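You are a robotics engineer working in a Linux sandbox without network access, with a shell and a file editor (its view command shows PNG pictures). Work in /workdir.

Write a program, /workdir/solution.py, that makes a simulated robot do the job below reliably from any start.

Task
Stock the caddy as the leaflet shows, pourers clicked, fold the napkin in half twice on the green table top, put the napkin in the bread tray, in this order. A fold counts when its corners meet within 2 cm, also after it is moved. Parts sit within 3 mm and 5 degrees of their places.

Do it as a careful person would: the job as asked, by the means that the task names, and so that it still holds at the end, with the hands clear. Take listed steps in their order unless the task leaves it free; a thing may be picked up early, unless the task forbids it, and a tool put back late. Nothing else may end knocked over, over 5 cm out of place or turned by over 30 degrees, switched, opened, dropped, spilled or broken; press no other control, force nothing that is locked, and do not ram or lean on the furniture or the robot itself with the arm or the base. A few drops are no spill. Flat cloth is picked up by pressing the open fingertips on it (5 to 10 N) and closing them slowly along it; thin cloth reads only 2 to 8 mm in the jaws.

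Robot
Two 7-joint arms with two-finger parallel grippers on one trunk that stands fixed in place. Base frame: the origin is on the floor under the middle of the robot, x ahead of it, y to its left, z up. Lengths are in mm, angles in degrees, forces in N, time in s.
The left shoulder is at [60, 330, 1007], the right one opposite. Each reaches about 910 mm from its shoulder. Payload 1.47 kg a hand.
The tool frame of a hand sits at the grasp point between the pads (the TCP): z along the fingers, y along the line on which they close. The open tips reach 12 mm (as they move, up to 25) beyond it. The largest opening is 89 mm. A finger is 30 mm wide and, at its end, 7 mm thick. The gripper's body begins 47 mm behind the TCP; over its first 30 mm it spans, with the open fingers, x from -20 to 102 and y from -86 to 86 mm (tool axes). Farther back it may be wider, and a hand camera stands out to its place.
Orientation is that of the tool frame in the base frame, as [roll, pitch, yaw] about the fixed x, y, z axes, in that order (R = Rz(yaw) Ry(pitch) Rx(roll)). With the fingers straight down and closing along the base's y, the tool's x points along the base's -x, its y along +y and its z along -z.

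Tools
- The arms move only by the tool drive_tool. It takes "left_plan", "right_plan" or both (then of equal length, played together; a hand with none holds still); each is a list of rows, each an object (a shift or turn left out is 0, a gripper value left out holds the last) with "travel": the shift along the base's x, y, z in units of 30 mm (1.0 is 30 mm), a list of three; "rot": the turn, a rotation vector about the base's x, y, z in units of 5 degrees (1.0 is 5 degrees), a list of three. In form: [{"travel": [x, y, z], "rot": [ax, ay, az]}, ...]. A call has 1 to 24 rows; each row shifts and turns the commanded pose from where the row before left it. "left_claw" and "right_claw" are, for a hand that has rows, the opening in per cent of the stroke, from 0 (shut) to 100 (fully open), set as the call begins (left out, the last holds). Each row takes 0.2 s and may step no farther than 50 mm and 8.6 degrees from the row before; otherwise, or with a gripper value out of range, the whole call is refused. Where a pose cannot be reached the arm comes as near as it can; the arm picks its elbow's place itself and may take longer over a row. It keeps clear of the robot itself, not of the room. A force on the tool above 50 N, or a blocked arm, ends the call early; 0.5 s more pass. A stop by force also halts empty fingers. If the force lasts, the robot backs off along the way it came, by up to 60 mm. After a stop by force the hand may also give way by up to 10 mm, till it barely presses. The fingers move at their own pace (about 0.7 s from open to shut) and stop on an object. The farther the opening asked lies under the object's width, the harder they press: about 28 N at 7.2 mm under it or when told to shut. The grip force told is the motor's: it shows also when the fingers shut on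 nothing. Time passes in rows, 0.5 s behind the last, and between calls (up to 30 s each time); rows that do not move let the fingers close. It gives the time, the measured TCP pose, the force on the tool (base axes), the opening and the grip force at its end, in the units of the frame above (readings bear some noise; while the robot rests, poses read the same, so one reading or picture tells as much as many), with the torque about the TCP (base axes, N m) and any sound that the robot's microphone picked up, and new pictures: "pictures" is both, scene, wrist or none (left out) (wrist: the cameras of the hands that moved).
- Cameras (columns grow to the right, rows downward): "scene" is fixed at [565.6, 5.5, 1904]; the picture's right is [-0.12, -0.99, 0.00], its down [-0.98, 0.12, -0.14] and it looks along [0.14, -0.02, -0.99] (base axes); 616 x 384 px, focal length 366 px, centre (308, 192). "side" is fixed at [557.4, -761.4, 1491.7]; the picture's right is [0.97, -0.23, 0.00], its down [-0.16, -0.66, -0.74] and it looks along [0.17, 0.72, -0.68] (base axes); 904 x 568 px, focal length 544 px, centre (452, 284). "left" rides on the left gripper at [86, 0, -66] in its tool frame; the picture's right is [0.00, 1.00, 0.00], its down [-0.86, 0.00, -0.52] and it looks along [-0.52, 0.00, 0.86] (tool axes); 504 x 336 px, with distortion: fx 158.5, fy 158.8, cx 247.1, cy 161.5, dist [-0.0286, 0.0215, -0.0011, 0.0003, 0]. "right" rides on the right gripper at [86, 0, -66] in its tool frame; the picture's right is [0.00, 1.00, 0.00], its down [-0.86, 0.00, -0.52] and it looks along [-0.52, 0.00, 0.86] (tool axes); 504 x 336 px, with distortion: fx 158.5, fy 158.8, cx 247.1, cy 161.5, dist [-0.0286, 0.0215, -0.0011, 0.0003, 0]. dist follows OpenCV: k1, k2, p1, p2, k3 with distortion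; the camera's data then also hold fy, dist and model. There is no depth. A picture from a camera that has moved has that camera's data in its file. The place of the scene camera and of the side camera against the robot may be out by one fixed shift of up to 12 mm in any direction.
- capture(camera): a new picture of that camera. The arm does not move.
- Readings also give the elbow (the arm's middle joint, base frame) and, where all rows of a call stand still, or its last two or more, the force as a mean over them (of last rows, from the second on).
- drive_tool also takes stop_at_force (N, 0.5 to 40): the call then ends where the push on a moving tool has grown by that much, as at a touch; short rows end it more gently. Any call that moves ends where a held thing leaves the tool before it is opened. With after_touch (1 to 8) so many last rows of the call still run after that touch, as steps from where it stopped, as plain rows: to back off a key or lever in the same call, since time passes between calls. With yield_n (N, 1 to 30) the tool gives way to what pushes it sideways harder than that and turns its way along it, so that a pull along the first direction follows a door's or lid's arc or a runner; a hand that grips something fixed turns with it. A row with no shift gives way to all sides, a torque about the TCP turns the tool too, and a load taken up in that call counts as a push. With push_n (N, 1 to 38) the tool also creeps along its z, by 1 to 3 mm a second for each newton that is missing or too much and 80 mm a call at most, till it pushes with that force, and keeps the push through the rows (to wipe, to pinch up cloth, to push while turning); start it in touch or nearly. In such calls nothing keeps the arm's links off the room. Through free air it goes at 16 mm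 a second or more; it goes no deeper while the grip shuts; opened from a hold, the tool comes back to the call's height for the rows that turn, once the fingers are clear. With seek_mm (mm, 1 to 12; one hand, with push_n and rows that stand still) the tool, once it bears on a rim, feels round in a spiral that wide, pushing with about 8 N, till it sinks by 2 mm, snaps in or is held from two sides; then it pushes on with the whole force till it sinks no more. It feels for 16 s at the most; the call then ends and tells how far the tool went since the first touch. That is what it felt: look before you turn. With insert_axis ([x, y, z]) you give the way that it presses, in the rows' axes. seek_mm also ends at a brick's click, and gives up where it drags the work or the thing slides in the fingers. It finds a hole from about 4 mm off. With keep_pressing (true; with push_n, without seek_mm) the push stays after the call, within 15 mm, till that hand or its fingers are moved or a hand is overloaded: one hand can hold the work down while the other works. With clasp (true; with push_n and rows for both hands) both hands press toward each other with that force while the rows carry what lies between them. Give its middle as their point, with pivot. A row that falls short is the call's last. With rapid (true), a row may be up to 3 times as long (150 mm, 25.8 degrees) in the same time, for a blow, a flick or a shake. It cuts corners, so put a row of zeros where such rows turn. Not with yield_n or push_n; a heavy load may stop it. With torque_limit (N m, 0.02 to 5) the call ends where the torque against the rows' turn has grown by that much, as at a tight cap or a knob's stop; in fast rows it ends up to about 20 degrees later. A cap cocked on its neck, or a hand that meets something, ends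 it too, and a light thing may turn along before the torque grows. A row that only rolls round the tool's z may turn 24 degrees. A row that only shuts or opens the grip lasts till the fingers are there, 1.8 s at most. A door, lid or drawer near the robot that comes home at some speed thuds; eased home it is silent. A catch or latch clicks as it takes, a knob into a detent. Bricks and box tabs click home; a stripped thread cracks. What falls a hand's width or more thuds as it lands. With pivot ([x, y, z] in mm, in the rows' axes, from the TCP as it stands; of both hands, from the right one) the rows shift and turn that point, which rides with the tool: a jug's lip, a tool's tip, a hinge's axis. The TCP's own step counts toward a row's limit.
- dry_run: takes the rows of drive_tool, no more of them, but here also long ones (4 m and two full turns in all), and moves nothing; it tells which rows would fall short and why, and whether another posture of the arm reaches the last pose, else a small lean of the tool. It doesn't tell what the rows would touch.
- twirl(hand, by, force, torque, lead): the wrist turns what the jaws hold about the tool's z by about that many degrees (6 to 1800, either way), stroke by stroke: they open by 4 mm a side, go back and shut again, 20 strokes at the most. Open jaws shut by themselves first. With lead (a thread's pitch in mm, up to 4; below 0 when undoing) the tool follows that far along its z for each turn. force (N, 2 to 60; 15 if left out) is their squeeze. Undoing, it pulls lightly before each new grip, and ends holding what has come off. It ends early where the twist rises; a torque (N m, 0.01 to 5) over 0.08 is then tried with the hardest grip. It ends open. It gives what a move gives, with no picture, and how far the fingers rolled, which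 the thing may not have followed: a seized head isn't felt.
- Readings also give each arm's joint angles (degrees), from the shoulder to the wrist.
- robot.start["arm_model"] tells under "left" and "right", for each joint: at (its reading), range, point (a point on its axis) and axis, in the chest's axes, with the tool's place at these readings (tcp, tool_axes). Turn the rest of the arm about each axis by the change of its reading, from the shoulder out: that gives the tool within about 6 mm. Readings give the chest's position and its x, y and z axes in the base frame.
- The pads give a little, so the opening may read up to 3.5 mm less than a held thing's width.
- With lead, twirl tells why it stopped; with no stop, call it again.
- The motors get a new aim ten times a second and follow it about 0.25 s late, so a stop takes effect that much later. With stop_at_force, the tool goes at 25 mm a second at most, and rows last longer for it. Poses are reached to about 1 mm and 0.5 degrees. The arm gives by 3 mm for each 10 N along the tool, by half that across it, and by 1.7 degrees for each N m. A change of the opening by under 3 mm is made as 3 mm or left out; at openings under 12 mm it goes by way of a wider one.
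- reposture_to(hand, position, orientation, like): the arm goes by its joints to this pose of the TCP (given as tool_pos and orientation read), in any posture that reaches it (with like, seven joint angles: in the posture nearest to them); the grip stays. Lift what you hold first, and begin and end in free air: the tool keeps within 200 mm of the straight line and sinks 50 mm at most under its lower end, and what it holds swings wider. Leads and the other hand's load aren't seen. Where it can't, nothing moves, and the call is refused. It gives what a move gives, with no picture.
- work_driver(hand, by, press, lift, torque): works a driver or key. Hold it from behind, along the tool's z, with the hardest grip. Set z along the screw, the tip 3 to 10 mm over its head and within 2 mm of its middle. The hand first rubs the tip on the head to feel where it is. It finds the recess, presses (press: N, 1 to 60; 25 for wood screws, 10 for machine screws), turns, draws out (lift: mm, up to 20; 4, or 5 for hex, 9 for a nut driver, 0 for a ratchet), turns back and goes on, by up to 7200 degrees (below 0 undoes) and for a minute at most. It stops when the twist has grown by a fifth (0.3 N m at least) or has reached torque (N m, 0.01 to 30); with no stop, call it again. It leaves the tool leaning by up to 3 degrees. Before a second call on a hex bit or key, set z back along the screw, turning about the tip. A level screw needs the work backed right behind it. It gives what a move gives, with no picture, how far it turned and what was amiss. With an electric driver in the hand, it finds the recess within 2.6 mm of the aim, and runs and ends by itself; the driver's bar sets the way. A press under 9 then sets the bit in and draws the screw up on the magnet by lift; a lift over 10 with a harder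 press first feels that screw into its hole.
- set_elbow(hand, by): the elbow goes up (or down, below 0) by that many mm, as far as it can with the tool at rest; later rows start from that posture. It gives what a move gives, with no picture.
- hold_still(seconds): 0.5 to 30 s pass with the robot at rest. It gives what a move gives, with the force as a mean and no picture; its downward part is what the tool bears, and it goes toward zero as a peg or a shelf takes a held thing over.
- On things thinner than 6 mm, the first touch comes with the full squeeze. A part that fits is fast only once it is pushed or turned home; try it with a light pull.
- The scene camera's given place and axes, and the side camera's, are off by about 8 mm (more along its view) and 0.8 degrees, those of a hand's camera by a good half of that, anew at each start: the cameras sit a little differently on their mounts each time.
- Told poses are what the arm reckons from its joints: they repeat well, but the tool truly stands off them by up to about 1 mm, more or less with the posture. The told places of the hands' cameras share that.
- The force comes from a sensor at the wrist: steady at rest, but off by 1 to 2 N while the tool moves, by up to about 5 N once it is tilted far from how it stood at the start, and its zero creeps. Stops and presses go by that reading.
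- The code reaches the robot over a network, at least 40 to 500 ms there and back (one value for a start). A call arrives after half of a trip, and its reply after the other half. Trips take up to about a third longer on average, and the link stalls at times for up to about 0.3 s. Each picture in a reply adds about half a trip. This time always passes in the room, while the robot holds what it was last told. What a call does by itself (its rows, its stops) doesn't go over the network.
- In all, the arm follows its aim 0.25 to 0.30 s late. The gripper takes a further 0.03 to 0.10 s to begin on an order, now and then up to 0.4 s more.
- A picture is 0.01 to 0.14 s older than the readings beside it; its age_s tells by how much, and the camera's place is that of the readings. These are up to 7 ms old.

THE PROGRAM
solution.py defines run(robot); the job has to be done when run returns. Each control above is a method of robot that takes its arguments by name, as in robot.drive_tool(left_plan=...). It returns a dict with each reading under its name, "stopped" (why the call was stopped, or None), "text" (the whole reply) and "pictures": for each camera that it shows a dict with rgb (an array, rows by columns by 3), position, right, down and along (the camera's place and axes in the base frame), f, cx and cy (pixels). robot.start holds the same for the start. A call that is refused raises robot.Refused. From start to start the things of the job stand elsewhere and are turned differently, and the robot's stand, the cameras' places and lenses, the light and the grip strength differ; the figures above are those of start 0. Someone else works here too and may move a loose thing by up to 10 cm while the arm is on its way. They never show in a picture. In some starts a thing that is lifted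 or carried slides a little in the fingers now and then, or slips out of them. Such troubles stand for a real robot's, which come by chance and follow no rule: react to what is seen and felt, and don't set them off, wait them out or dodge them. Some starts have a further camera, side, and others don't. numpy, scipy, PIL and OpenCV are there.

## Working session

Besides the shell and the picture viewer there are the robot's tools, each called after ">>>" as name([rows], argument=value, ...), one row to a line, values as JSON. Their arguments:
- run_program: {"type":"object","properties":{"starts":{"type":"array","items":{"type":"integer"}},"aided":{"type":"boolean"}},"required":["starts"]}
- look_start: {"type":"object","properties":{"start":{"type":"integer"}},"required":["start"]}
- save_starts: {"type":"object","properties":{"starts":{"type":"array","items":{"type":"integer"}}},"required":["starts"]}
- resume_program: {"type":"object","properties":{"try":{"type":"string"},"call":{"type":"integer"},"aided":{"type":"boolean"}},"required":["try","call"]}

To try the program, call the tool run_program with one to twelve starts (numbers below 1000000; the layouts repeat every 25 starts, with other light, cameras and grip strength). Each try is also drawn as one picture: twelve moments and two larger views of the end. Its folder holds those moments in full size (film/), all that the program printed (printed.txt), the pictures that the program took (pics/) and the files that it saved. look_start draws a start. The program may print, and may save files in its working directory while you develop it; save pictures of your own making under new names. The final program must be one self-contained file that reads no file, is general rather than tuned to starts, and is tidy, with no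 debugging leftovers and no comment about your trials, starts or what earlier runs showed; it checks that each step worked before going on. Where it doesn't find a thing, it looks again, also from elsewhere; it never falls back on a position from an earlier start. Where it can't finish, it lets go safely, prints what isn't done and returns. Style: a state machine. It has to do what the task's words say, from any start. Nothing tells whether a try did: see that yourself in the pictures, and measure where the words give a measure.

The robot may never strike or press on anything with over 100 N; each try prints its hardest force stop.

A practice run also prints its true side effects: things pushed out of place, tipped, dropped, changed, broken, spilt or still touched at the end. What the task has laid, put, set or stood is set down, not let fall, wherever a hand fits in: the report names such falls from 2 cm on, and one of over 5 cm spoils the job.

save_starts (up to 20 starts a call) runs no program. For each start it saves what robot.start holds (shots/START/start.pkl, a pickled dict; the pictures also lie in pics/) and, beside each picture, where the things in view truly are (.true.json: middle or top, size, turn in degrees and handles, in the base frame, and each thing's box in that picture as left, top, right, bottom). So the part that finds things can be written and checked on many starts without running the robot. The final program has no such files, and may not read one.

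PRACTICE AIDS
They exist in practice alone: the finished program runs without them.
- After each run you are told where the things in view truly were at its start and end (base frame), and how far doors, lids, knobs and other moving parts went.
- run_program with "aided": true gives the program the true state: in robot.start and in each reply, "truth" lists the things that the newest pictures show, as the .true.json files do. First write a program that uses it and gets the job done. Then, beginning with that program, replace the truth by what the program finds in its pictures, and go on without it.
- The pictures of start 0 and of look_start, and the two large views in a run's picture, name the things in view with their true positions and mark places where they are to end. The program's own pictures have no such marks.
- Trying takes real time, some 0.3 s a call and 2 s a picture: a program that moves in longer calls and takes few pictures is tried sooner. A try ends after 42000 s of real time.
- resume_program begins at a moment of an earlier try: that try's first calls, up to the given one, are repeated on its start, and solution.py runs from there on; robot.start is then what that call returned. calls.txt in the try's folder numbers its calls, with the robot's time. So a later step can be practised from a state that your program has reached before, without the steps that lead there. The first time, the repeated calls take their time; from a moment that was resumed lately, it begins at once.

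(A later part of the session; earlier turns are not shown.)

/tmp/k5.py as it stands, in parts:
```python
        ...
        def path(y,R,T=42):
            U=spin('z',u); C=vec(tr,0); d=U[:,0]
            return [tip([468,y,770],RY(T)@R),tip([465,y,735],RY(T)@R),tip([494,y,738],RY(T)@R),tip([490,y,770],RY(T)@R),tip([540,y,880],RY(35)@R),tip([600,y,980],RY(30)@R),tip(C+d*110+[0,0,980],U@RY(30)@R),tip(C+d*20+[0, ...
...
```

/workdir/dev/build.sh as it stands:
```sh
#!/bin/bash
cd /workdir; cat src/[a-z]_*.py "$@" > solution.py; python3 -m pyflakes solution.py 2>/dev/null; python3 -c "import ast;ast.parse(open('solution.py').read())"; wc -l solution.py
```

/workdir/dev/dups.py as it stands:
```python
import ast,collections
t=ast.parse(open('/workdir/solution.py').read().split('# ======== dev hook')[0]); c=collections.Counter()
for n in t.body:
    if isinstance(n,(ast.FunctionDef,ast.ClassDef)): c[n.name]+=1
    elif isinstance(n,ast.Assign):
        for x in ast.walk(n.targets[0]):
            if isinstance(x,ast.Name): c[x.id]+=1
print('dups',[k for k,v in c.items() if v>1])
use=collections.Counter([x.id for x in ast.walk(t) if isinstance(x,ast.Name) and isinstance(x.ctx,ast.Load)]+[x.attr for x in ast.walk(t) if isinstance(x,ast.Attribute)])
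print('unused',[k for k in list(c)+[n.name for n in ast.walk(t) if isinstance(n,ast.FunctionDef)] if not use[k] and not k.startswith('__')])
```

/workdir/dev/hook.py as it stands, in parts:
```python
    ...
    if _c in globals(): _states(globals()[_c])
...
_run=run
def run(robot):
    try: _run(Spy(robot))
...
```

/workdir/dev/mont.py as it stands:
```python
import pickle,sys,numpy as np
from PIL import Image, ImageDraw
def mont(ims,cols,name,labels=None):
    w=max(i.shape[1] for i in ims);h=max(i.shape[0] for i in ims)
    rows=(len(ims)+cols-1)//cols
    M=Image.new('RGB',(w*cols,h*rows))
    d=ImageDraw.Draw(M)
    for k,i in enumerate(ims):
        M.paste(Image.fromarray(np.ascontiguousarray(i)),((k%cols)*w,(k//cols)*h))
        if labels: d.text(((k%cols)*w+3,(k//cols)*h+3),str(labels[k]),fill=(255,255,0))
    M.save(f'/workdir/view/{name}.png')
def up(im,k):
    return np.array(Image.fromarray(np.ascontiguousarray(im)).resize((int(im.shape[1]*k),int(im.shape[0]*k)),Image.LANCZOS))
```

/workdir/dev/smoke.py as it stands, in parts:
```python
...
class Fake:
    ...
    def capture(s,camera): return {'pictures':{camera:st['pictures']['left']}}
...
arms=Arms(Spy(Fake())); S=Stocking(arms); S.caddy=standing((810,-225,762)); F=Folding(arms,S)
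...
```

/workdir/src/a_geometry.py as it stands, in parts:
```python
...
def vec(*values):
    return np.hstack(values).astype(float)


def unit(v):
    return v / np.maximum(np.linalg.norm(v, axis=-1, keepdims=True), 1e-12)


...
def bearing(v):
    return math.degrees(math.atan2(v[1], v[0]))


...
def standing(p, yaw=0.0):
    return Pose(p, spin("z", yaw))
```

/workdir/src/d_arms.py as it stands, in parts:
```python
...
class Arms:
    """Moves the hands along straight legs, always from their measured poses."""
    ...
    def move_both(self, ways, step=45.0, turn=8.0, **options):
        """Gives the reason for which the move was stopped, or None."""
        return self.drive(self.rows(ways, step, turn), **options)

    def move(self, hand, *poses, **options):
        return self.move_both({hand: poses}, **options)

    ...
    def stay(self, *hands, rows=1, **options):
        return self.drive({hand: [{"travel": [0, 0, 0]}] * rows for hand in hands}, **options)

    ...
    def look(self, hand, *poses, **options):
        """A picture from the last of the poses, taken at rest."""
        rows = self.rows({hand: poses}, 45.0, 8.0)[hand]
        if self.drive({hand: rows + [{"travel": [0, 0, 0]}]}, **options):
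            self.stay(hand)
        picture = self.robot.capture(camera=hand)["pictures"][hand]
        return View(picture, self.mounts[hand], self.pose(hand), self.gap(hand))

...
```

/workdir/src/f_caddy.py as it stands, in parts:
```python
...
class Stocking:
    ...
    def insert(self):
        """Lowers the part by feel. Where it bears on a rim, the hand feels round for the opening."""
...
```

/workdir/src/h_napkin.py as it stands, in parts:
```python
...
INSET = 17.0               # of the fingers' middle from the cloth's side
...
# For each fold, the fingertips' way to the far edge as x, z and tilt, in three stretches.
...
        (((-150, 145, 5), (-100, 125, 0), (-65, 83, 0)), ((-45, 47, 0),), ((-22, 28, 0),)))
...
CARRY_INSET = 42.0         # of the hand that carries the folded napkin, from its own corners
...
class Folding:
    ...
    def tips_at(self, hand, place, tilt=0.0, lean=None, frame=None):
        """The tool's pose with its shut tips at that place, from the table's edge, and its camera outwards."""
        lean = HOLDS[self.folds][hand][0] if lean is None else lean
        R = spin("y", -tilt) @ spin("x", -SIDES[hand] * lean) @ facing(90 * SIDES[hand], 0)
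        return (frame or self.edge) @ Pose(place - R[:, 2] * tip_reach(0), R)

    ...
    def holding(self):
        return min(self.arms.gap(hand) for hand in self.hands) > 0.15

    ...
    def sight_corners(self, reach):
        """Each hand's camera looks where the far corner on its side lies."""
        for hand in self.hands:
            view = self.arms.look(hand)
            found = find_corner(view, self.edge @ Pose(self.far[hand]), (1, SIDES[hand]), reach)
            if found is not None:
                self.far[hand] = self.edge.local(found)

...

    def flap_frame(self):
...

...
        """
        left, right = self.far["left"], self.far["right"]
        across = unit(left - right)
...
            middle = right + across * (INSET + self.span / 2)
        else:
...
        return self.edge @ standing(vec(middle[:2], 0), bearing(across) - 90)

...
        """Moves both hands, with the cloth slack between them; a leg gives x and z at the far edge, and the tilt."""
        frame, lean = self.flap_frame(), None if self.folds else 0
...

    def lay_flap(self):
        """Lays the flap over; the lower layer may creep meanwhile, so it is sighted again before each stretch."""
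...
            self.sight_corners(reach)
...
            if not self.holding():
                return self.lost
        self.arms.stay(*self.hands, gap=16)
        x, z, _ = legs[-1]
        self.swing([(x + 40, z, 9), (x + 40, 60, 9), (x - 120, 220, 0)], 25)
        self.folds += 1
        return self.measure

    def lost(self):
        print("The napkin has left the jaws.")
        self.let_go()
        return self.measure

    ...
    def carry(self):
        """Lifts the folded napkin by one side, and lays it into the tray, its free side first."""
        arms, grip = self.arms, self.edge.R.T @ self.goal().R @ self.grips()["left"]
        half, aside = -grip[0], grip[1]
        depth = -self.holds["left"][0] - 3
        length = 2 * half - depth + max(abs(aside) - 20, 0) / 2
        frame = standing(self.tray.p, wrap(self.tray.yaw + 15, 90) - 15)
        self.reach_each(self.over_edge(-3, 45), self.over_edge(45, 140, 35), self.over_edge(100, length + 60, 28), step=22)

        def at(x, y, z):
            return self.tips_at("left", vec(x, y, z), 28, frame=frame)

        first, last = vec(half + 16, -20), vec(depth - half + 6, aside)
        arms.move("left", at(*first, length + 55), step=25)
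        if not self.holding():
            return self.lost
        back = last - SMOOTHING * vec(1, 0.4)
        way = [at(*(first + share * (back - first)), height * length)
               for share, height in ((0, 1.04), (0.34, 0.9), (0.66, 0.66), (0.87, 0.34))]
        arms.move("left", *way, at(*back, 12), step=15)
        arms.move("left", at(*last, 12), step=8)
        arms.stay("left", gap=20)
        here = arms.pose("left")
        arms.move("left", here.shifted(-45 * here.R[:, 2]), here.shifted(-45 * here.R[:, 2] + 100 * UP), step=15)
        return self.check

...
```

```bash
cd /workdir; python3 - <<'E'
p='src/h_napkin.py'; s=open(p).read()
s=s.replace('''ARCS = ((((-160, 140, 5), (-100, 102, 0), (-66, 68, 0)), ((-45, 42, 0),), ((-25, 18, 0),)),''','''ARCS = ((((-155, 140, 5), (-95, 102, 0), (-61, 68, 0)), ((-40, 42, 0),), ((-20, 18, 0),)),''')
s=s.replace('''LEADS = ({"left": 0, "right": 8}, {"left": 0, "right": 0})     # how far each hand runs ahead on that way''','''LAGS = ((5, 3, 0), (0, 0, 0))      # of the left hand, in each of those stretches''')
old=s[s.index("    def flap_frame(self):"):s.index("    def lost(self):")]
new='''    def flap_frame(self):
        """On the far edge, midway between where the two hands are to lay it.

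        The wide first flap goes only half way aside to meet a skew edge, lest it buckle.
        At the second fold the napkin's own corners come first.
        """
        left, right = self.far["left"], self.far["right"]
        across = unit(left - right)
        if self.folds:
            middle = right + across * (INSET + self.span / 2)
        else:
            middle = (left + right) / 2 + across * (sum(self.holds.values()) - left - right)[1] / 4
        return self.edge @ standing(vec(middle[:2], 0), bearing(across) - 90)

    def swing(self, legs, step, lag=0):
        """Moves both hands, with the cloth slack between them; a leg gives x and z at the far edge, and the tilt."""
        frame, lean = self.flap_frame(), None if self.folds else 0
        offsets = {"left": vec(-lag, self.span / 2 - 1, 0), "right": vec(0, 1 - self.span / 2, 0)}
        self.arms.move_both({hand: [self.tips_at(hand, vec(x, 0, z) + offset, tilt, lean, frame) for x, z, tilt in legs]
                             for hand, offset in offsets.items()}, step=step)

    def lay_flap(self):
        """Lays the flap over; the lower layer may creep meanwhile, so it is sighted again before each stretch."""
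        for legs, lag, reach in zip(ARCS[self.folds], LAGS[self.folds], (35, 20, 14)):
            self.sight_corners(reach)
            self.swing(legs, 18, lag)
            if not self.holding():
                return self.lost
        self.arms.stay(*self.hands, gap=16)
        x, z, _ = legs[-1]
        self.swing([(x + 40, z, 9), (x + 40, 60, 9), (x - 120, 220, 0)], 25)
        self.folds += 1
        return self.measure

'''
s=s.replace(old,new)
s=s.replace('        arms.look("left")\n','')
s=s.replace('''        arms.move("left", *way, at(*back, 12), step=15)
        arms.move("left", at(*last, 12), step=8)''','''        arms.move("left", *way, at(*back, 12), step=15)
        arms.move("left", at(*last, 12), step=8)''')
open(p,'w').write(s)
p='dev/hook.py'; s=open(p).read()
s=s.replace("_run=run\n","""_stay=Arms.stay
def _stay2(s,*h,**k):
    if 'Fold' in _S['state'] and k.get('gap') in(16,20): s.robot.capture(camera='left')
    return _stay(s,*h,**k)
Arms.stay=_stay2
_run=run
""")
open(p,'w').write(s)
E
sed -n '/def carry/,$p' src/h_napkin.py; dev/build.sh dev/hook.py; python3 dev/smoke.py 2>&1 | tail -5; dev/build.sh; python3 dev/dups.py; grep -l "" runs/01[5-7]*/printed.txt | xargs grep -il "salt"
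```

```text
    def carry(self):
        """Lifts the folded napkin by one side, and lays it into the tray, its free side first."""
        arms, grip = self.arms, self.edge.R.T @ self.goal().R @ self.grips()["left"]
        half, aside = -grip[0], grip[1]
        depth = -self.holds["left"][0] - 3
        length = 2 * half - depth + max(abs(aside) - 20, 0) / 2
        frame = standing(self.tray.p, wrap(self.tray.yaw + 15, 90) - 15)
        self.reach_each(self.over_edge(-3, 45), self.over_edge(45, 140, 35), self.over_edge(100, length + 60, 28), step=22)

        def at(x, y, z):
            return self.tips_at("left", vec(x, y, z), 28, frame=frame)

        first, last = vec(half + 16, -20), vec(depth - half + 6, aside)
        arms.move("left", at(*first, length + 55), step=25)
        if not self.holding():
            return self.lost
        back = last - SMOOTHING * vec(1, 0.4)
        way = [at(*(first + share * (back - first)), height * length)
               for share, height in ((0, 1.04), (0.34, 0.9), (0.66, 0.66), (0.87, 0.34))]
        arms.move("left", *way, at(*back, 12), step=15)
        arms.move("left", at(*last, 12), step=8)
        arms.stay("left", gap=20)
        here = arms.pose("left")
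        arms.move("left", here.shifted(-45 * here.R[:, 2]), here.shifted(-45 * here.R[:, 2] + 100 * UP), step=15)
        return self.check

    def check(self):
        view = self.look_down(self.tray.p - vec(90, 0, 0), 300)
        cloth = find_cloth(view, self.edge, self.tray.p[2] + 4, self.tray.yaw)
        if cloth is None or np.abs(self.tray.local(cloth.pose.apply(cloth.outline))[:, :2]).max() > TRAY_SIZE / 2:
            raise Trouble("the napkin does not lie in the tray")
        return None


1768 solution.py
Folding.turn l4[650,90,877] l6[650,90,760] l2[650,90,760] l12[553,80,760] l2[553,80,800] 
Folding.follow l4[553,80,960] l0[520,220,1020] l6[495,80,889] l2[495,80,960] l10[620,440,979] 
Folding.take l0[449,41,888] l8[476,41,760] l1[476,41,760] l2[473,41,783] 
Folding.carry l11[584,41,973] l20[847,450,974] l20[703,374,779] l2[711,381,779] l1[711,381,779] l10[691,373,919] 
Folding.check l1[691,373,960] l0[520,220,1020] l7[630,440,939]
1687 solution.py
dups []
unused []
runs/017_start51/printed.txt
runs/017_start52/printed.txt
```

```bash
cd /workdir; python3 - <<'E'
p='src/h_napkin.py'; s=open(p).read()
s=s.replace('''        arms.move("left", at(*first, length + 55), step=25)
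''','''        arms.move("left", at(*first, length + 55), step=25)
        arms.stay("left", rows=2)
''')
s=s.rstrip('\n')+'\n\n\n'
open(p,'w').write(s)
E
dev/build.sh; cp solution.py dev/clean_a.py; python3 -m pycodestyle --max-line-length=130 solution.py 2>/dev/null | head; awk 'length>125' solution.py | wc -l; grep -n -B3 -A3 "^# -------" solution.py | grep -c '^[0-9]*-$'; cat runs/017_start5[12]/printed.txt
```

```text
1688 solution.py
1
34
0s variant -22 16 0
252s The pepper shaker is not where it was.
400s The salt shaker has left the jaws.
512s Not done: could not find the salt shaker
741s done
0s variant -10 23 0
492s The salt shaker is not in its place.
649s Not done: could not find the salt shaker
899s done
```

>>> run_program(starts=[112,113,114,115,116,117,118,119,120,121,122,123])

```text
start 112: the program ran to its end; ended at 651 s after 463 calls; force stops 0; side effects: none; picture: runs/022_start112/film.png
truly, at the start (base frame, mm): oil bottle middle [707.0, -158.0, 790.0], turned -91.0 degrees; number stand middle [674.0, -245.0, 800.0], turned -104.0 degrees; vinegar bottle middle [703.0, -340.0, 790.0], turned -73.0 degrees; salt shaker middle [627.0, -130.0, 772.0], turned -107.0 degrees; toothpick pot middle [634.0, -321.0, 767.0], turned -64.0 degrees; pepper shaker middle [619.0, -231.0, 772.0], turned -94.0 degrees; toothpick cover middle [537.0, -251.0, 756.0], turned -77.0 degrees; table number middle [661.0, -436.0, 769.0], turned -93.0 degrees; pourer middle [529.0, -85.0, 760.0], turned -96.0 degrees; pourer middle [543.0, -166.0, 760.0], turned -108.0 degrees; napkin middle [735.0, 99.0, 740.0], its own corners [[561.0, 279.0, 741.0], [559.0, -65.0, 741.0], [900.0, -73.0, 741.0], [903.0, 270.0, 741.0]], 100%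 lying open; green table top top [925.0, 100.0, 740.0], turned -90.0 degrees; bread tray top [734.0, 454.0, 746.0], turned -95.0 degrees; cruet caddy middle [810.0, -225.0, 751.0], turned -90.0 degrees
truly, at the end (base frame, mm): oil bottle middle [838.0, -164.0, 798.0], turned -123.0 degrees; number stand middle [837.0, -224.0, 808.0], turned -112.0 degrees; vinegar bottle middle [838.0, -284.0, 798.0], turned -54.0 degrees; salt shaker middle [776.0, -164.0, 780.0], turned -135.0 degrees; toothpick pot middle [777.0, -224.0, 775.0], turned -74.0 degrees; pepper shaker middle [776.0, -284.0, 780.0], turned -95.0 degrees; toothpick cover middle [778.0, -224.0, 792.0], turned -81.0 degrees; table number middle [837.0, -224.0, 879.0], turned -89.0 degrees; pourer middle [838.0, -284.0, 858.0], turned -104.0 degrees; pourer middle [838.0, -164.0, 858.0], turned -170.0 degrees; napkin middle [730.0, 448.0, 750.0], its own corners [[641.0, 380.0, 748.0], [642.0, 386.0, 749.0], [640.0, 387.0, 752.0], [644.0, 384.0, 747.0]], 26% lying open; green table top top [925.0, 100.0, 740.0], turned -90.0 degrees; bread tray top [734.0, 454.0, 746.0], turned -95.0 degrees; bread tray middle [734.0, 454.0, 757.0], turned -95.0 degrees
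The toothpick cover has slid in the jaws.
The caddy is stocked, and the napkin lies folded in the bread tray.

start 113: the program ran to its end; ended at 700 s after 495 calls; force stops 0; side effects: none; picture: runs/022_start113/film.png
truly, at the start (base frame, mm): oil bottle middle [700.0, -143.0, 790.0], turned -111.0 degrees; number stand middle [684.0, -271.0, 800.0], turned -73.0 degrees; vinegar bottle middle [765.0, -389.0, 790.0], turned -76.0 degrees; salt shaker middle [609.0, -176.0, 772.0], turned -76.0 degrees; toothpick pot middle [671.0, -409.0, 767.0], turned -113.0 degrees; pepper shaker middle [695.0, -334.0, 772.0], turned -78.0 degrees; toothpick cover middle [621.0, -336.0, 756.0], turned -88.0 degrees; table number middle [597.0, -433.0, 769.0], turned -75.0 degrees; pourer middle [605.0, -88.0, 760.0], turned -118.0 degrees; pourer middle [550.0, -86.0, 760.0], turned -119.0 degrees; napkin middle [735.0, 99.0, 740.0], its own corners [[561.0, 279.0, 741.0], [559.0, -65.0, 741.0], [900.0, -73.0, 741.0], [903.0, 270.0, 741.0]], 100% lying open; green table top top [925.0, 100.0, 740.0], turned -90.0 degrees; bread tray top [677.0, 437.0, 746.0], turned -84.0 degrees
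truly, at the end (base frame, mm): oil bottle middle [838.0, -164.0, 798.0], turned -141.0 degrees; number stand middle [838.0, -224.0, 808.0], turned -79.0 degrees; vinegar bottle middle [839.0, -284.0, 798.0], turned -54.0 degrees; salt shaker middle [776.0, -164.0, 780.0], turned -105.0 degrees; toothpick pot middle [778.0, -224.0, 775.0], turned -110.0 degrees; pepper shaker middle [778.0, -284.0, 780.0], turned -69.0 degrees; toothpick cover middle [779.0, -224.0, 792.0], turned -88.0 degrees; table number middle [837.0, -223.0, 879.0], turned -90.0 degrees; pourer middle [839.0, -284.0, 858.0], turned -109.0 degrees; pourer middle [838.0, -164.0, 858.0], turned -178.0 degrees; napkin middle [669.0, 432.0, 752.0], its own corners [[598.0, 347.0, 747.0], [600.0, 348.0, 749.0], [602.0, 348.0, 750.0], [605.0, 349.0, 747.0]], 24% lying open; green table top top [925.0, 100.0, 740.0], turned -90.0 degrees; bread tray top [677.0, 437.0, 746.0], turned -84.0 degrees; bread tray middle [677.0, 437.0, 757.0], turned -84.0 degrees
The oil bottle has left the jaws.
The caddy is stocked, and the napkin lies folded in the bread tray.

start 114: the program ran to its end; ended at 688 s after 468 calls; force stops 0; side effects: none; picture: runs/022_start114/film.png
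truly, at the start (base frame, mm): oil bottle middle [693.0, -115.0, 790.0], turned -101.0 degrees; number stand middle [692.0, -208.0, 800.0], turned -109.0 degrees; vinegar bottle middle [682.0, -349.0, 790.0], turned -114.0 degrees; salt shaker middle [607.0, -142.0, 772.0], turned -66.0 degrees; toothpick pot middle [621.0, -372.0, 767.0], turned -94.0 degrees; pepper shaker middle [612.0, -232.0, 772.0], turned -103.0 degrees; toothpick cover middle [601.0, -301.0, 756.0], turned -84.0 degrees; table number middle [541.0, -374.0, 769.0], turned -95.0 degrees; pourer middle [593.0, -88.0, 760.0], turned -78.0 degrees; pourer middle [538.0, -229.0, 760.0], turned -81.0 degrees; napkin middle [735.0, 99.0, 740.0], its own corners [[561.0, 279.0, 741.0], [559.0, -65.0, 741.0], [900.0, -73.0, 741.0], [903.0, 270.0, 741.0]], 100% lying open; green table top top [925.0, 100.0, 740.0], turned -90.0 degrees; bread tray top [754.0, 460.0, 746.0], turned -67.0 degrees
truly, at the end (base frame, mm): oil bottle middle [839.0, -164.0, 798.0], turned -141.0 degrees; number stand middle [838.0, -223.0, 808.0], turned -124.0 degrees; vinegar bottle middle [839.0, -284.0, 798.0], turned -95.0 degrees; salt shaker middle [777.0, -164.0, 780.0], turned -94.0 degrees; toothpick pot middle [778.0, -224.0, 775.0], turned -100.0 degrees; pepper shaker middle [777.0, -285.0, 780.0], turned -104.0 degrees; toothpick cover middle [777.0, -224.0, 792.0], turned -86.0 degrees; table number middle [838.0, -223.0, 879.0], turned -88.0 degrees; pourer middle [839.0, -284.0, 858.0], turned -8.0 degrees; pourer middle [839.0, -164.0, 858.0], turned -119.0 degrees; napkin middle [751.0, 452.0, 750.0], its own corners [[704.0, 350.0, 748.0], [708.0, 357.0, 749.0], [705.0, 356.0, 752.0], [706.0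, 355.0, 747.0]], 26% lying open; green table top top [925.0, 100.0, 740.0], turned -90.0 degrees; bread tray top [754.0, 460.0, 746.0], turned -67.0 degrees; bread tray middle [754.0, 460.0, 757.0], turned -67.0 degrees
The caddy is stocked, and the napkin lies folded in the bread tray.

start 115: the program ran to its end; ended at 829 s after 475 calls; force stops 0; side effects: none; picture: runs/022_start115/film.png
truly, at the start (base frame, mm): oil bottle middle [703.0, -136.0, 790.0], turned -79.0 degrees; number stand middle [675.0, -276.0, 800.0], turned -81.0 degrees; vinegar bottle middle [748.0, -394.0, 790.0], turned -117.0 degrees; salt shaker middle [676.0, -212.0, 772.0], turned -83.0 degrees; toothpick pot middle [631.0, -344.0, 767.0], turned -103.0 degrees; pepper shaker middle [604.0, -222.0, 772.0], turned -90.0 degrees; toothpick cover middle [543.0, -237.0, 756.0], turned -89.0 degrees; table number middle [630.0, -424.0, 769.0], turned -102.0 degrees; pourer middle [568.0, -134.0, 760.0], turned -60.0 degrees; pourer middle [613.0, -154.0, 760.0], turned -94.0 degrees; napkin middle [735.0, 99.0, 740.0], its own corners [[561.0, 279.0, 741.0], [559.0, -65.0, 741.0], [900.0, -73.0, 741.0], [903.0, 270.0, 741.0]], 100% lying open; green table top top [925.0, 100.0, 740.0], turned -90.0 degrees; bread tray top [686.0, 413.0, 746.0], turned -93.0 degrees
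truly, at the end (base frame, mm): oil bottle middle [838.0, -164.0, 798.0], turned -123.0 degrees; number stand middle [837.0, -225.0, 808.0], turned -86.0 degrees; vinegar bottle middle [837.0, -286.0, 798.0], turned -96.0 degrees; salt shaker middle [777.0, -165.0, 780.0], turned -103.0 degrees; toothpick pot middle [778.0, -225.0, 775.0], turned -111.0 degrees; pepper shaker middle [777.0, -285.0, 780.0], turned -93.0 degrees; toothpick cover middle [777.0, -225.0, 792.0], turned -101.0 degrees; table number middle [837.0, -224.0, 879.0], turned -90.0 degrees; pourer middle [838.0, -164.0, 858.0], turned -88.0 degrees; pourer middle [837.0, -286.0, 858.0], turned -45.0 degrees; napkin middle [684.0, 410.0, 750.0], its own corners [[599.0, 332.0, 748.0], [602.0, 335.0, 749.0], [601.0, 337.0, 749.0], [603.0, 337.0, 747.0]], 26% lying open; green table top top [925.0, 100.0, 740.0], turned -90.0 degrees; bread tray top [686.0, 413.0, 746.0], turned -93.0 degrees; bread tray middle [686.0, 413.0, 757.0], turned -93.0 degrees
The vinegar bottle has left the jaws.
The caddy is stocked, and the napkin lies folded in the bread tray.

start 116: the program ran to its end; ended at 664 s after 488 calls; force stops 0; side effects: none; picture: runs/022_start116/film.png
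truly, at the start (base frame, mm): oil bottle middle [696.0, -167.0, 790.0], turned -82.0 degrees; number stand middle [701.0, -303.0, 800.0], turned -102.0 degrees; vinegar bottle middle [702.0, -368.0, 790.0], turned -98.0 degrees; salt shaker middle [700.0, -103.0, 772.0], turned -82.0 degrees; toothpick pot middle [625.0, -230.0, 767.0], turned -74.0 degrees; pepper shaker middle [608.0, -146.0, 772.0], turned -53.0 degrees; toothpick cover middle [637.0, -313.0, 756.0], turned -106.0 degrees; table number middle [573.0, -319.0, 769.0], turned -71.0 degrees; pourer middle [526.0, -80.0, 760.0], turned -85.0 degrees; pourer middle [548.0, -260.0, 760.0], turned -58.0 degrees; napkin middle [735.0, 99.0, 740.0], its own corners [[561.0, 279.0, 741.0], [559.0, -65.0, 741.0], [900.0, -73.0, 741.0], [903.0, 270.0, 741.0]], 100% lying open; green table top top [925.0, 100.0, 740.0], turned -90.0 degrees; bread tray top [754.0, 486.0, 746.0], turned -60.0 degrees; bread tray middle [754.0, 486.0, 757.0], turned -60.0 degrees
truly, at the end (base frame, mm): oil bottle middle [831.0, -174.0, 798.0], turned -146.0 degrees; number stand middle [833.0, -234.0, 808.0], turned -103.0 degrees; vinegar bottle middle [834.0, -294.0, 798.0], turned -75.0 degrees; salt shaker middle [771.0, -175.0, 780.0], turned -109.0 degrees; toothpick pot middle [771.0, -234.0, 775.0], turned -92.0 degrees; pepper shaker middle [773.0, -295.0, 780.0], turned -62.0 degrees; toothpick cover middle [770.0, -235.0, 792.0], turned -106.0 degrees; table number middle [833.0, -234.0, 879.0], turned -89.0 degrees; pourer middle [834.0, -294.0, 858.0], turned -84.0 degrees; pourer middle [831.0, -174.0, 858.0], turned -77.0 degrees; napkin middle [755.0, 475.0, 750.0], its own corners [[719.0, 368.0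, 748.0], [718.0, 371.0, 749.0], [717.0, 373.0, 750.0], [719.0, 370.0, 747.0]], 27% lying open; green table top top [925.0, 100.0, 740.0], turned -90.0 degrees; bread tray top [754.0, 486.0, 746.0], turned -60.0 degrees; bread tray middle [754.0, 486.0, 757.0], turned -60.0 degrees
The pepper shaker is not where it was.
The pepper shaker is not where it was.
The salt shaker has slid in the jaws.
The caddy is stocked, and the napkin lies folded in the bread tray.

start 117: the program ran to its end; ended at 777 s after 463 calls; force stops 0; side effects: none; picture: runs/022_start117/film.png
truly, at the start (base frame, mm): oil bottle middle [695.0, -109.0, 790.0], turned -76.0 degrees; number stand middle [706.0, -224.0, 800.0], turned -67.0 degrees; vinegar bottle middle [687.0, -322.0, 790.0], turned -97.0 degrees; salt shaker middle [632.0, -168.0, 772.0], turned -88.0 degrees; toothpick pot middle [614.0, -329.0, 767.0], turned -100.0 degrees; pepper shaker middle [619.0, -238.0, 772.0], turned -94.0 degrees; toothpick cover middle [550.0, -249.0, 756.0], turned -86.0 degrees; table number middle [551.0, -360.0, 769.0], turned -76.0 degrees; pourer middle [625.0, -117.0, 760.0], turned -71.0 degrees; pourer middle [543.0, -99.0, 760.0], turned -125.0 degrees; napkin middle [735.0, 99.0, 740.0], its own corners [[561.0, 279.0, 741.0], [559.0, -65.0, 741.0], [900.0, -73.0, 741.0], [903.0, 270.0, 741.0]], 100% lying open; green table top top [925.0, 100.0, 740.0], turned -90.0 degrees; bread tray top [691.0, 455.0, 746.0], turned -103.0 degrees
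truly, at the end (base frame, mm): oil bottle middle [838.0, -165.0, 798.0], turned -112.0 degrees; number stand middle [837.0, -226.0, 808.0], turned -77.0 degrees; vinegar bottle middle [838.0, -286.0, 798.0], turned -80.0 degrees; salt shaker middle [777.0, -166.0, 780.0], turned -112.0 degrees; toothpick pot middle [777.0, -225.0, 775.0], turned -108.0 degrees; pepper shaker middle [777.0, -286.0, 780.0], turned -81.0 degrees; toothpick cover middle [777.0, -225.0, 792.0], turned -96.0 degrees; table number middle [838.0, -226.0, 879.0], turned -90.0 degrees; pourer middle [838.0, -286.0, 858.0], turned 30.0 degrees; pourer middle [838.0, -165.0, 858.0], turned -180.0 degrees; napkin middle [683.0, 450.0, 750.0], its own corners [[588.0, 393.0, 747.0], [591.0, 394.0, 749.0], [590.0, 395.0, 754.0], [588.0, 396.0, 747.0]], 26% lying open; green table top top [925.0, 100.0, 740.0], turned -90.0 degrees; bread tray top [691.0, 455.0, 746.0], turned -103.0 degrees; bread tray middle [691.0, 455.0, 757.0], turned -103.0 degrees
The pepper shaker is not where it was.
The caddy is stocked, and the napkin lies folded in the bread tray.

start 118: the program ran to its end; ended at 653 s after 471 calls; force stops 0; side effects: none; picture: runs/022_start118/film.png
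truly, at the start (base frame, mm): oil bottle middle [679.0, -146.0, 790.0], turned -103.0 degrees; number stand middle [694.0, -293.0, 800.0], turned -74.0 degrees; vinegar bottle middle [738.0, -375.0, 790.0], turned -56.0 degrees; salt shaker middle [608.0, -149.0, 772.0], turned -88.0 degrees; toothpick pot middle [602.0, -289.0, 767.0], turned -90.0 degrees; pepper shaker middle [691.0, -212.0, 772.0], turned -112.0 degrees; toothpick cover middle [669.0, -375.0, 756.0], turned -104.0 degrees; table number middle [675.0, -444.0, 769.0], turned -87.0 degrees; pourer middle [533.0, -68.0, 760.0], turned -66.0 degrees; pourer middle [539.0, -129.0, 760.0], turned -91.0 degrees; napkin middle [735.0, 99.0, 740.0], its own corners [[561.0, 279.0, 741.0], [559.0, -65.0, 741.0], [900.0, -73.0, 741.0], [903.0, 270.0, 741.0]], 100% lying open; green table top top [925.0, 100.0, 740.0], turned -90.0 degrees; bread tray top [742.0, 435.0, 746.0], turned -90.0 degrees
truly, at the end (base frame, mm): oil bottle middle [839.0, -166.0, 798.0], turned -127.0 degrees; number stand middle [838.0, -226.0, 808.0], turned -78.0 degrees; vinegar bottle middle [838.0, -286.0, 798.0], turned -33.0 degrees; salt shaker middle [776.0, -166.0, 780.0], turned -114.0 degrees; toothpick pot middle [776.0, -226.0, 775.0], turned -102.0 degrees; pepper shaker middle [777.0, -286.0, 780.0], turned -109.0 degrees; toothpick cover middle [776.0, -226.0, 792.0], turned -100.0 degrees; table number middle [838.0, -227.0, 879.0], turned -89.0 degrees; pourer middle [838.0, -286.0, 858.0], turned -81.0 degrees; pourer middle [839.0, -166.0, 858.0], turned -139.0 degrees; napkin middle [736.0, 430.0, 750.0], its own corners [[652.0, 356.0, 760.0], [657.0, 356.0, 763.0], [659.0, 362.0, 771.0], [661.0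, 369.0, 747.0]], 26% lying open; green table top top [925.0, 100.0, 740.0], turned -90.0 degrees; bread tray top [742.0, 435.0, 746.0], turned -90.0 degrees; bread tray middle [742.0, 435.0, 757.0], turned -90.0 degrees
The caddy is stocked, and the napkin lies folded in the bread tray.

start 119: the program ran to its end; ended at 653 s after 457 calls; force stops 0; side effects: none; picture: runs/022_start119/film.png
truly, at the start (base frame, mm): oil bottle middle [707.0, -167.0, 790.0], turned -91.0 degrees; number stand middle [689.0, -260.0, 800.0], turned -76.0 degrees; vinegar bottle middle [716.0, -377.0, 790.0], turned -94.0 degrees; salt shaker middle [645.0, -97.0, 772.0], turned -64.0 degrees; toothpick pot middle [610.0, -215.0, 767.0], turned -88.0 degrees; pepper shaker middle [673.0, -319.0, 772.0], turned -88.0 degrees; toothpick cover middle [537.0, -256.0, 756.0], turned -93.0 degrees; table number middle [607.0, -357.0, 769.0], turned -92.0 degrees; pourer middle [588.0, -133.0, 760.0], turned -125.0 degrees; pourer middle [602.0, -269.0, 760.0], turned -55.0 degrees; napkin middle [735.0, 99.0, 740.0], its own corners [[561.0, 279.0, 741.0], [559.0, -65.0, 741.0], [900.0, -73.0, 741.0], [903.0, 270.0, 741.0]], 100% lying open; green table top top [925.0, 100.0, 740.0], turned -90.0 degrees; bread tray top [734.0, 463.0, 746.0], turned -76.0 degrees
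truly, at the end (base frame, mm): oil bottle middle [837.0, -165.0, 798.0], turned -121.0 degrees; number stand middle [838.0, -225.0, 808.0], turned -83.0 degrees; vinegar bottle middle [839.0, -285.0, 798.0], turned -62.0 degrees; salt shaker middle [777.0, -165.0, 780.0], turned -95.0 degrees; toothpick pot middle [777.0, -225.0, 775.0], turned -108.0 degrees; pepper shaker middle [776.0, -285.0, 780.0], turned -81.0 degrees; toothpick cover middle [778.0, -225.0, 792.0], turned -108.0 degrees; table number middle [838.0, -224.0, 879.0], turned -91.0 degrees; pourer middle [837.0, -165.0, 858.0], turned -163.0 degrees; pourer middle [839.0, -285.0, 858.0], turned -42.0 degrees; napkin middle [733.0, 460.0, 752.0], its own corners [[667.0, 366.0, 748.0], [675.0, 369.0, 749.0], [672.0, 372.0, 750.0], [672.0, 367.0, 747.0]], 25% lying open; green table top top [925.0, 100.0, 740.0], turned -90.0 degrees; bread tray top [734.0, 463.0, 746.0], turned -76.0 degrees; bread tray middle [734.0, 463.0, 757.0], turned -76.0 degrees
The caddy is stocked, and the napkin lies folded in the bread tray.

start 120: the program ran to its end; ended at 305 s after 169 calls; force stops 0; side effects: none; picture: runs/022_start120/film.png
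truly, at the start (base frame, mm): oil bottle middle [681.0, -145.0, 790.0], turned -83.0 degrees; number stand middle [688.0, -244.0, 800.0], turned -123.0 degrees; vinegar bottle middle [771.0, -377.0, 790.0], turned -99.0 degrees; salt shaker middle [600.0, -128.0, 772.0], turned -108.0 degrees; toothpick pot middle [713.0, -396.0, 767.0], turned -90.0 degrees; pepper shaker middle [691.0, -330.0, 772.0], turned -88.0 degrees; toothpick cover middle [620.0, -367.0, 756.0], turned -108.0 degrees; table number middle [571.0, -273.0, 769.0], turned -87.0 degrees; pourer middle [616.0, -204.0, 760.0], turned -97.0 degrees; pourer middle [631.0, -298.0, 760.0], turned -98.0 degrees; napkin middle [735.0, 99.0, 740.0], its own corners [[561.0, 279.0, 741.0], [559.0, -65.0, 741.0], [900.0, -73.0, 741.0], [903.0, 270.0, 741.0]], 100% lying open; green table top top [925.0, 100.0, 740.0], turned -90.0 degrees; bread tray top [656.0, 431.0, 746.0], turned -104.0 degrees
truly, at the end (base frame, mm): oil bottle middle [681.0, -145.0, 790.0], turned -83.0 degrees; number stand middle [838.0, -226.0, 808.0], turned -131.0 degrees; vinegar bottle middle [771.0, -377.0, 790.0], turned -99.0 degrees; salt shaker middle [600.0, -128.0, 772.0], turned -108.0 degrees; toothpick pot middle [713.0, -396.0, 767.0], turned -90.0 degrees; pepper shaker middle [691.0, -330.0, 772.0], turned -88.0 degrees; toothpick cover middle [620.0, -367.0, 756.0], turned -108.0 degrees; table number middle [519.0, -276.0, 750.0], turned -81.0 degrees; pourer middle [616.0, -204.0, 760.0], turned -97.0 degrees; pourer middle [631.0, -298.0, 760.0], turned -98.0 degrees; napkin middle [735.0, 99.0, 740.0], its own corners [[561.0, 279.0, 741.0], [559.0, -65.0, 741.0], [900.0, -73.0, 741.0], [903.0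, 270.0, 741.0]], 100% lying open; green table top top [925.0, 100.0, 740.0], turned -90.0 degrees; bread tray top [656.0, 431.0, 746.0], turned -104.0 degrees; bread tray middle [656.0, 431.0, 757.0], turned -104.0 degrees; cruet caddy middle [810.0, -225.0, 751.0], turned -90.0 degrees
The table number has left the jaws.
Stopped: could not find the table number. Not done: the table number (back middle), the oil bottle (back left), the vinegar bottle (back right), the pourer (back left), the pourer (back right), the toothpick pot (front middle), the toothpick cover (front middle), the salt shaker (front left), the pepper shaker (front right), the first fold, the second fold, laying the napkin in the tray

start 121: the program ran to its end; ended at 677 s after 453 calls; force stops 0; side effects: none; picture: runs/022_start121/film.png
truly, at the start (base frame, mm): oil bottle middle [677.0, -123.0, 790.0], turned -106.0 degrees; number stand middle [688.0, -194.0, 800.0], turned -112.0 degrees; vinegar bottle middle [676.0, -311.0, 790.0], turned -64.0 degrees; salt shaker middle [608.0, -147.0, 772.0], turned -71.0 degrees; toothpick pot middle [651.0, -396.0, 767.0], turned -113.0 degrees; pepper shaker middle [610.0, -234.0, 772.0], turned -72.0 degrees; toothpick cover middle [594.0, -306.0, 756.0], turned -92.0 degrees; table number middle [580.0, -414.0, 769.0], turned -83.0 degrees; pourer middle [557.0, -84.0, 760.0], turned -78.0 degrees; pourer middle [534.0, -239.0, 760.0], turned -86.0 degrees; napkin middle [735.0, 99.0, 740.0], its own corners [[561.0, 279.0, 741.0], [559.0, -65.0, 741.0], [900.0, -73.0, 741.0], [903.0, 270.0, 741.0]], 100% lying open; green table top top [925.0, 100.0, 740.0], turned -90.0 degrees; bread tray top [697.0,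 461.0, 746.0], turned -79.0 degrees
truly, at the end (base frame, mm): oil bottle middle [838.0, -164.0, 798.0], turned -142.0 degrees; number stand middle [837.0, -224.0, 808.0], turned -124.0 degrees; vinegar bottle middle [838.0, -285.0, 798.0], turned -49.0 degrees; salt shaker middle [777.0, -164.0, 780.0], turned -99.0 degrees; toothpick pot middle [778.0, -225.0, 775.0], turned -118.0 degrees; pepper shaker middle [776.0, -284.0, 780.0], turned -73.0 degrees; toothpick cover middle [778.0, -225.0, 792.0], turned -97.0 degrees; table number middle [838.0, -224.0, 879.0], turned -90.0 degrees; pourer middle [838.0, -285.0, 858.0], turned -78.0 degrees; pourer middle [838.0, -164.0, 858.0], turned -126.0 degrees; napkin middle [695.0, 458.0, 750.0], its own corners [[633.0, 362.0, 748.0], [635.0, 365.0, 749.0], [634.0, 366.0, 750.0], [634.0, 366.0, 747.0]], 26% lying open; green table top top [925.0, 100.0, 740.0], turned -90.0 degrees; bread tray top [697.0, 461.0, 746.0], turned -79.0 degrees; bread tray middle [697.0, 461.0, 757.0], turned -79.0 degrees
The caddy is stocked, and the napkin lies folded in the bread tray.

start 122: the program ran to its end; ended at 726 s after 446 calls; force stops 0; side effects: none; picture: runs/022_start122/film.png
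truly, at the start (base frame, mm): oil bottle middle [679.0, -138.0, 790.0], turned -94.0 degrees; number stand middle [690.0, -244.0, 800.0], turned -118.0 degrees; vinegar bottle middle [701.0, -324.0, 790.0], turned -123.0 degrees; salt shaker middle [602.0, -106.0, 772.0], turned -82.0 degrees; toothpick pot middle [632.0, -295.0, 767.0], turned -98.0 degrees; pepper shaker middle [605.0, -195.0, 772.0], turned -95.0 degrees; toothpick cover middle [580.0, -258.0, 756.0], turned -90.0 degrees; table number middle [596.0, -360.0, 769.0], turned -99.0 degrees; pourer middle [538.0, -15.0, 760.0], turned -65.0 degrees; pourer middle [545.0, -112.0, 760.0], turned -92.0 degrees; napkin middle [735.0, 99.0, 740.0], its own corners [[561.0, 279.0, 741.0], [559.0, -65.0, 741.0], [900.0, -73.0, 741.0], [903.0, 270.0, 741.0]], 100% lying open; green table top top [925.0, 100.0, 740.0], turned -90.0 degrees; bread tray top [686.0, 449.0, 746.0], turned -59.0 degrees; cruet caddy middle [810.0, -225.0, 751.0], turned -90.0 degrees
truly, at the end (base frame, mm): oil bottle middle [839.0, -164.0, 798.0], turned -129.0 degrees; number stand middle [839.0, -225.0, 808.0], turned -126.0 degrees; vinegar bottle middle [838.0, -286.0, 798.0], turned -102.0 degrees; salt shaker middle [778.0, -164.0, 780.0], turned -113.0 degrees; toothpick pot middle [778.0, -224.0, 775.0], turned -111.0 degrees; pepper shaker middle [778.0, -284.0, 780.0], turned -100.0 degrees; toothpick cover middle [778.0, -224.0, 792.0], turned -101.0 degrees; table number middle [839.0, -225.0, 879.0], turned -90.0 degrees; pourer middle [839.0, -164.0, 858.0], turned -126.0 degrees; pourer middle [838.0, -286.0, 858.0], turned -127.0 degrees; napkin middle [677.0, 448.0, 750.0], its own corners [[571.0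, 479.0, 748.0], [572.0, 480.0, 749.0], [571.0, 482.0, 750.0], [577.0, 480.0, 747.0]], 26% lying open; green table top top [925.0, 100.0, 740.0], turned -90.0 degrees; bread tray top [686.0, 449.0, 746.0], turned -59.0 degrees; bread tray middle [686.0, 449.0, 757.0], turned -59.0 degrees
The caddy is stocked, and the napkin lies folded in the bread tray.

start 123: the program ran to its end; ended at 414 s after 298 calls; force stops 0; side effects: none; picture: runs/022_start123/film.png
truly, at the start (base frame, mm): oil bottle middle [687.0, -143.0, 790.0], turned -113.0 degrees; number stand middle [676.0, -231.0, 800.0], turned -83.0 degrees; vinegar bottle middle [697.0, -352.0, 790.0], turned -99.0 degrees; salt shaker middle [613.0, -178.0, 772.0], turned -104.0 degrees; toothpick pot middle [611.0, -369.0, 767.0], turned -95.0 degrees; pepper shaker middle [619.0, -235.0, 772.0], turned -90.0 degrees; toothpick cover middle [598.0, -308.0, 756.0], turned -104.0 degrees; table number middle [539.0, -239.0, 769.0], turned -103.0 degrees; pourer middle [593.0, -98.0, 760.0], turned -52.0 degrees; pourer middle [531.0, -132.0, 760.0], turned -82.0 degrees; napkin middle [735.0, 99.0, 740.0], its own corners [[561.0, 279.0, 741.0], [559.0, -65.0, 741.0], [900.0, -73.0, 741.0], [903.0, 270.0, 741.0]], 100% lying open; green table top top [925.0, 100.0, 740.0], turned -90.0 degrees; bread tray top [659.0, 433.0, 746.0], turned -99.0 degrees; cruet caddy middle [810.0, -225.0, 751.0], turned -90.0 degrees
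truly, at the end (base frame, mm): oil bottle middle [837.0, -164.0, 798.0], turned -147.0 degrees; number stand middle [838.0, -226.0, 808.0], turned -92.0 degrees; vinegar bottle middle [839.0, -285.0, 798.0], turned -80.0 degrees; salt shaker middle [613.0, -178.0, 772.0], turned -104.0 degrees; toothpick pot middle [778.0, -225.0, 775.0], turned -100.0 degrees; pepper shaker middle [619.0, -235.0, 772.0], turned -90.0 degrees; toothpick cover middle [661.0, -370.0, 756.0], turned -176.0 degrees; table number middle [838.0, -226.0, 879.0], turned -90.0 degrees; pourer middle [839.0, -285.0, 858.0], turned -56.0 degrees; pourer middle [837.0, -164.0, 858.0], turned -132.0 degrees; napkin middle [735.0, 99.0, 740.0], its own corners [[561.0, 279.0, 741.0], [559.0, -65.0, 741.0], [900.0, -73.0, 741.0], [903.0, 270.0, 741.0]], 100% lying open; green table top top [925.0, 100.0, 740.0], turned -90.0 degrees; bread tray top [659.0, 433.0, 746.0], turned -99.0 degrees; cruet caddy middle [810.0, -225.0, 751.0], turned -90.0 degrees; leaflet middle [1129.0, -161.0, 873.0], turned -99.0 degrees; bread tray middle [659.0, 433.0, 757.0], turned -99.0 degrees
The toothpick cover has left the jaws.
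Stopped: could not find room to take the toothpick cover. Not done: the toothpick cover (front middle), the salt shaker (front left), the pepper shaker (front right), the first fold, the second fold, laying the napkin in the tray
```

```bash
cd /workdir
ls runs/022_start118 runs/022_start118/film; ls runs/022_start118/pics | tail -4; ls runs/022_start120/pics | sed -n '55,80p' | tr '\n' ' '; ls runs/022_start123/pics | tail -40 | tr '\n' ' '; tail -22 runs/022_start118/calls.txt | tr '\n' ';'
```

```text
runs/022_start118:
calls.txt
film
film.png
pics
printed.txt
solution.py

runs/022_start118/film:
00_0s.png
01_27s.png
02_64s.png
03_88s.png
04_115s.png
05_167s.png
06_209s.png
07_289s.png
08_360s.png
09_444s.png
10_614s.png
11_653s.png
503_left.json
503_left.png
519_left.json
519_left.png
094_right.json 094_right.png 100_right.json 100_right.png 102_right.json 102_right.png 105_right.json 105_right.png 107_right.json 107_right.png 109_right.json 109_right.png 112_right.json 112_right.png 115_right.json 115_right.png 120_right.json 120_right.png 122_right.json 122_right.png 125_right.json 125_right.png 127_right.json 127_right.png 129_right.json 129_right.png 287_right.json 287_right.png 290_right.json 290_right.png 296_right.json 296_right.png 298_right.json 298_right.png 300_right.json 300_right.png 302_right.json 302_right.png 304_right.json 304_right.png 306_right.json 306_right.png 309_right.json 309_right.png 312_right.json 312_right.png 314_right.json 314_right.png 316_right.json 316_right.png 318_right.json 318_right.png 322_right.json 322_right.png 326_right.json 326_right.png 328_right.json 328_right.png 330_right.json 330_right.png 332_right.json 332_right.png 334_right.json 334_right.png 338_right.json 338_right.png 450 612.5 s reposture_to;451 614.4 s drive_tool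;452 614.6 s capture;453 615.8 s drive_tool;454 618.3 s drive_tool;455 618.4 s capture;456 622.2 s reposture_to;457 624.5 s drive_tool;458 625.8 s drive_tool;459 626.9 s drive_tool;460 630.0 s drive_tool;461 634.4 s drive_tool;462 635.5 s drive_tool;463 640.8 s drive_tool;464 641.9 s drive_tool;465 642.9 s drive_tool;466 645.8 s drive_tool;467 646.7 s drive_tool;468 648.7 s reposture_to;469 650.8 s drive_tool;470 650.9 s capture;471 652.9 s drive_tool;
```

```bash
cd /workdir; cat > dev/m2.py <<'E'
import sys,glob; sys.path.insert(0,'/workdir/dev')
import cv2,numpy as np
from mont import *
ims=[];tt=[]
for run,idx in eval(sys.argv[1]):
    P=sorted(glob.glob(f'/workdir/runs/{run}/pics/*.png'))
    for i in idx:
        ims.append(cv2.imread(P[i])[...,::-1]); tt.append(f'{run} {i} {P[i].split("/")[-1]}')
mont(ims,3,'a',tt)
E
python3 dev/m2.py "[('022_start118',[-4,-3,-1]),('022_start120',[-6,-3,-1]),('022_start123',[-5,-3,-1])]"
```

```text
(no output)
```

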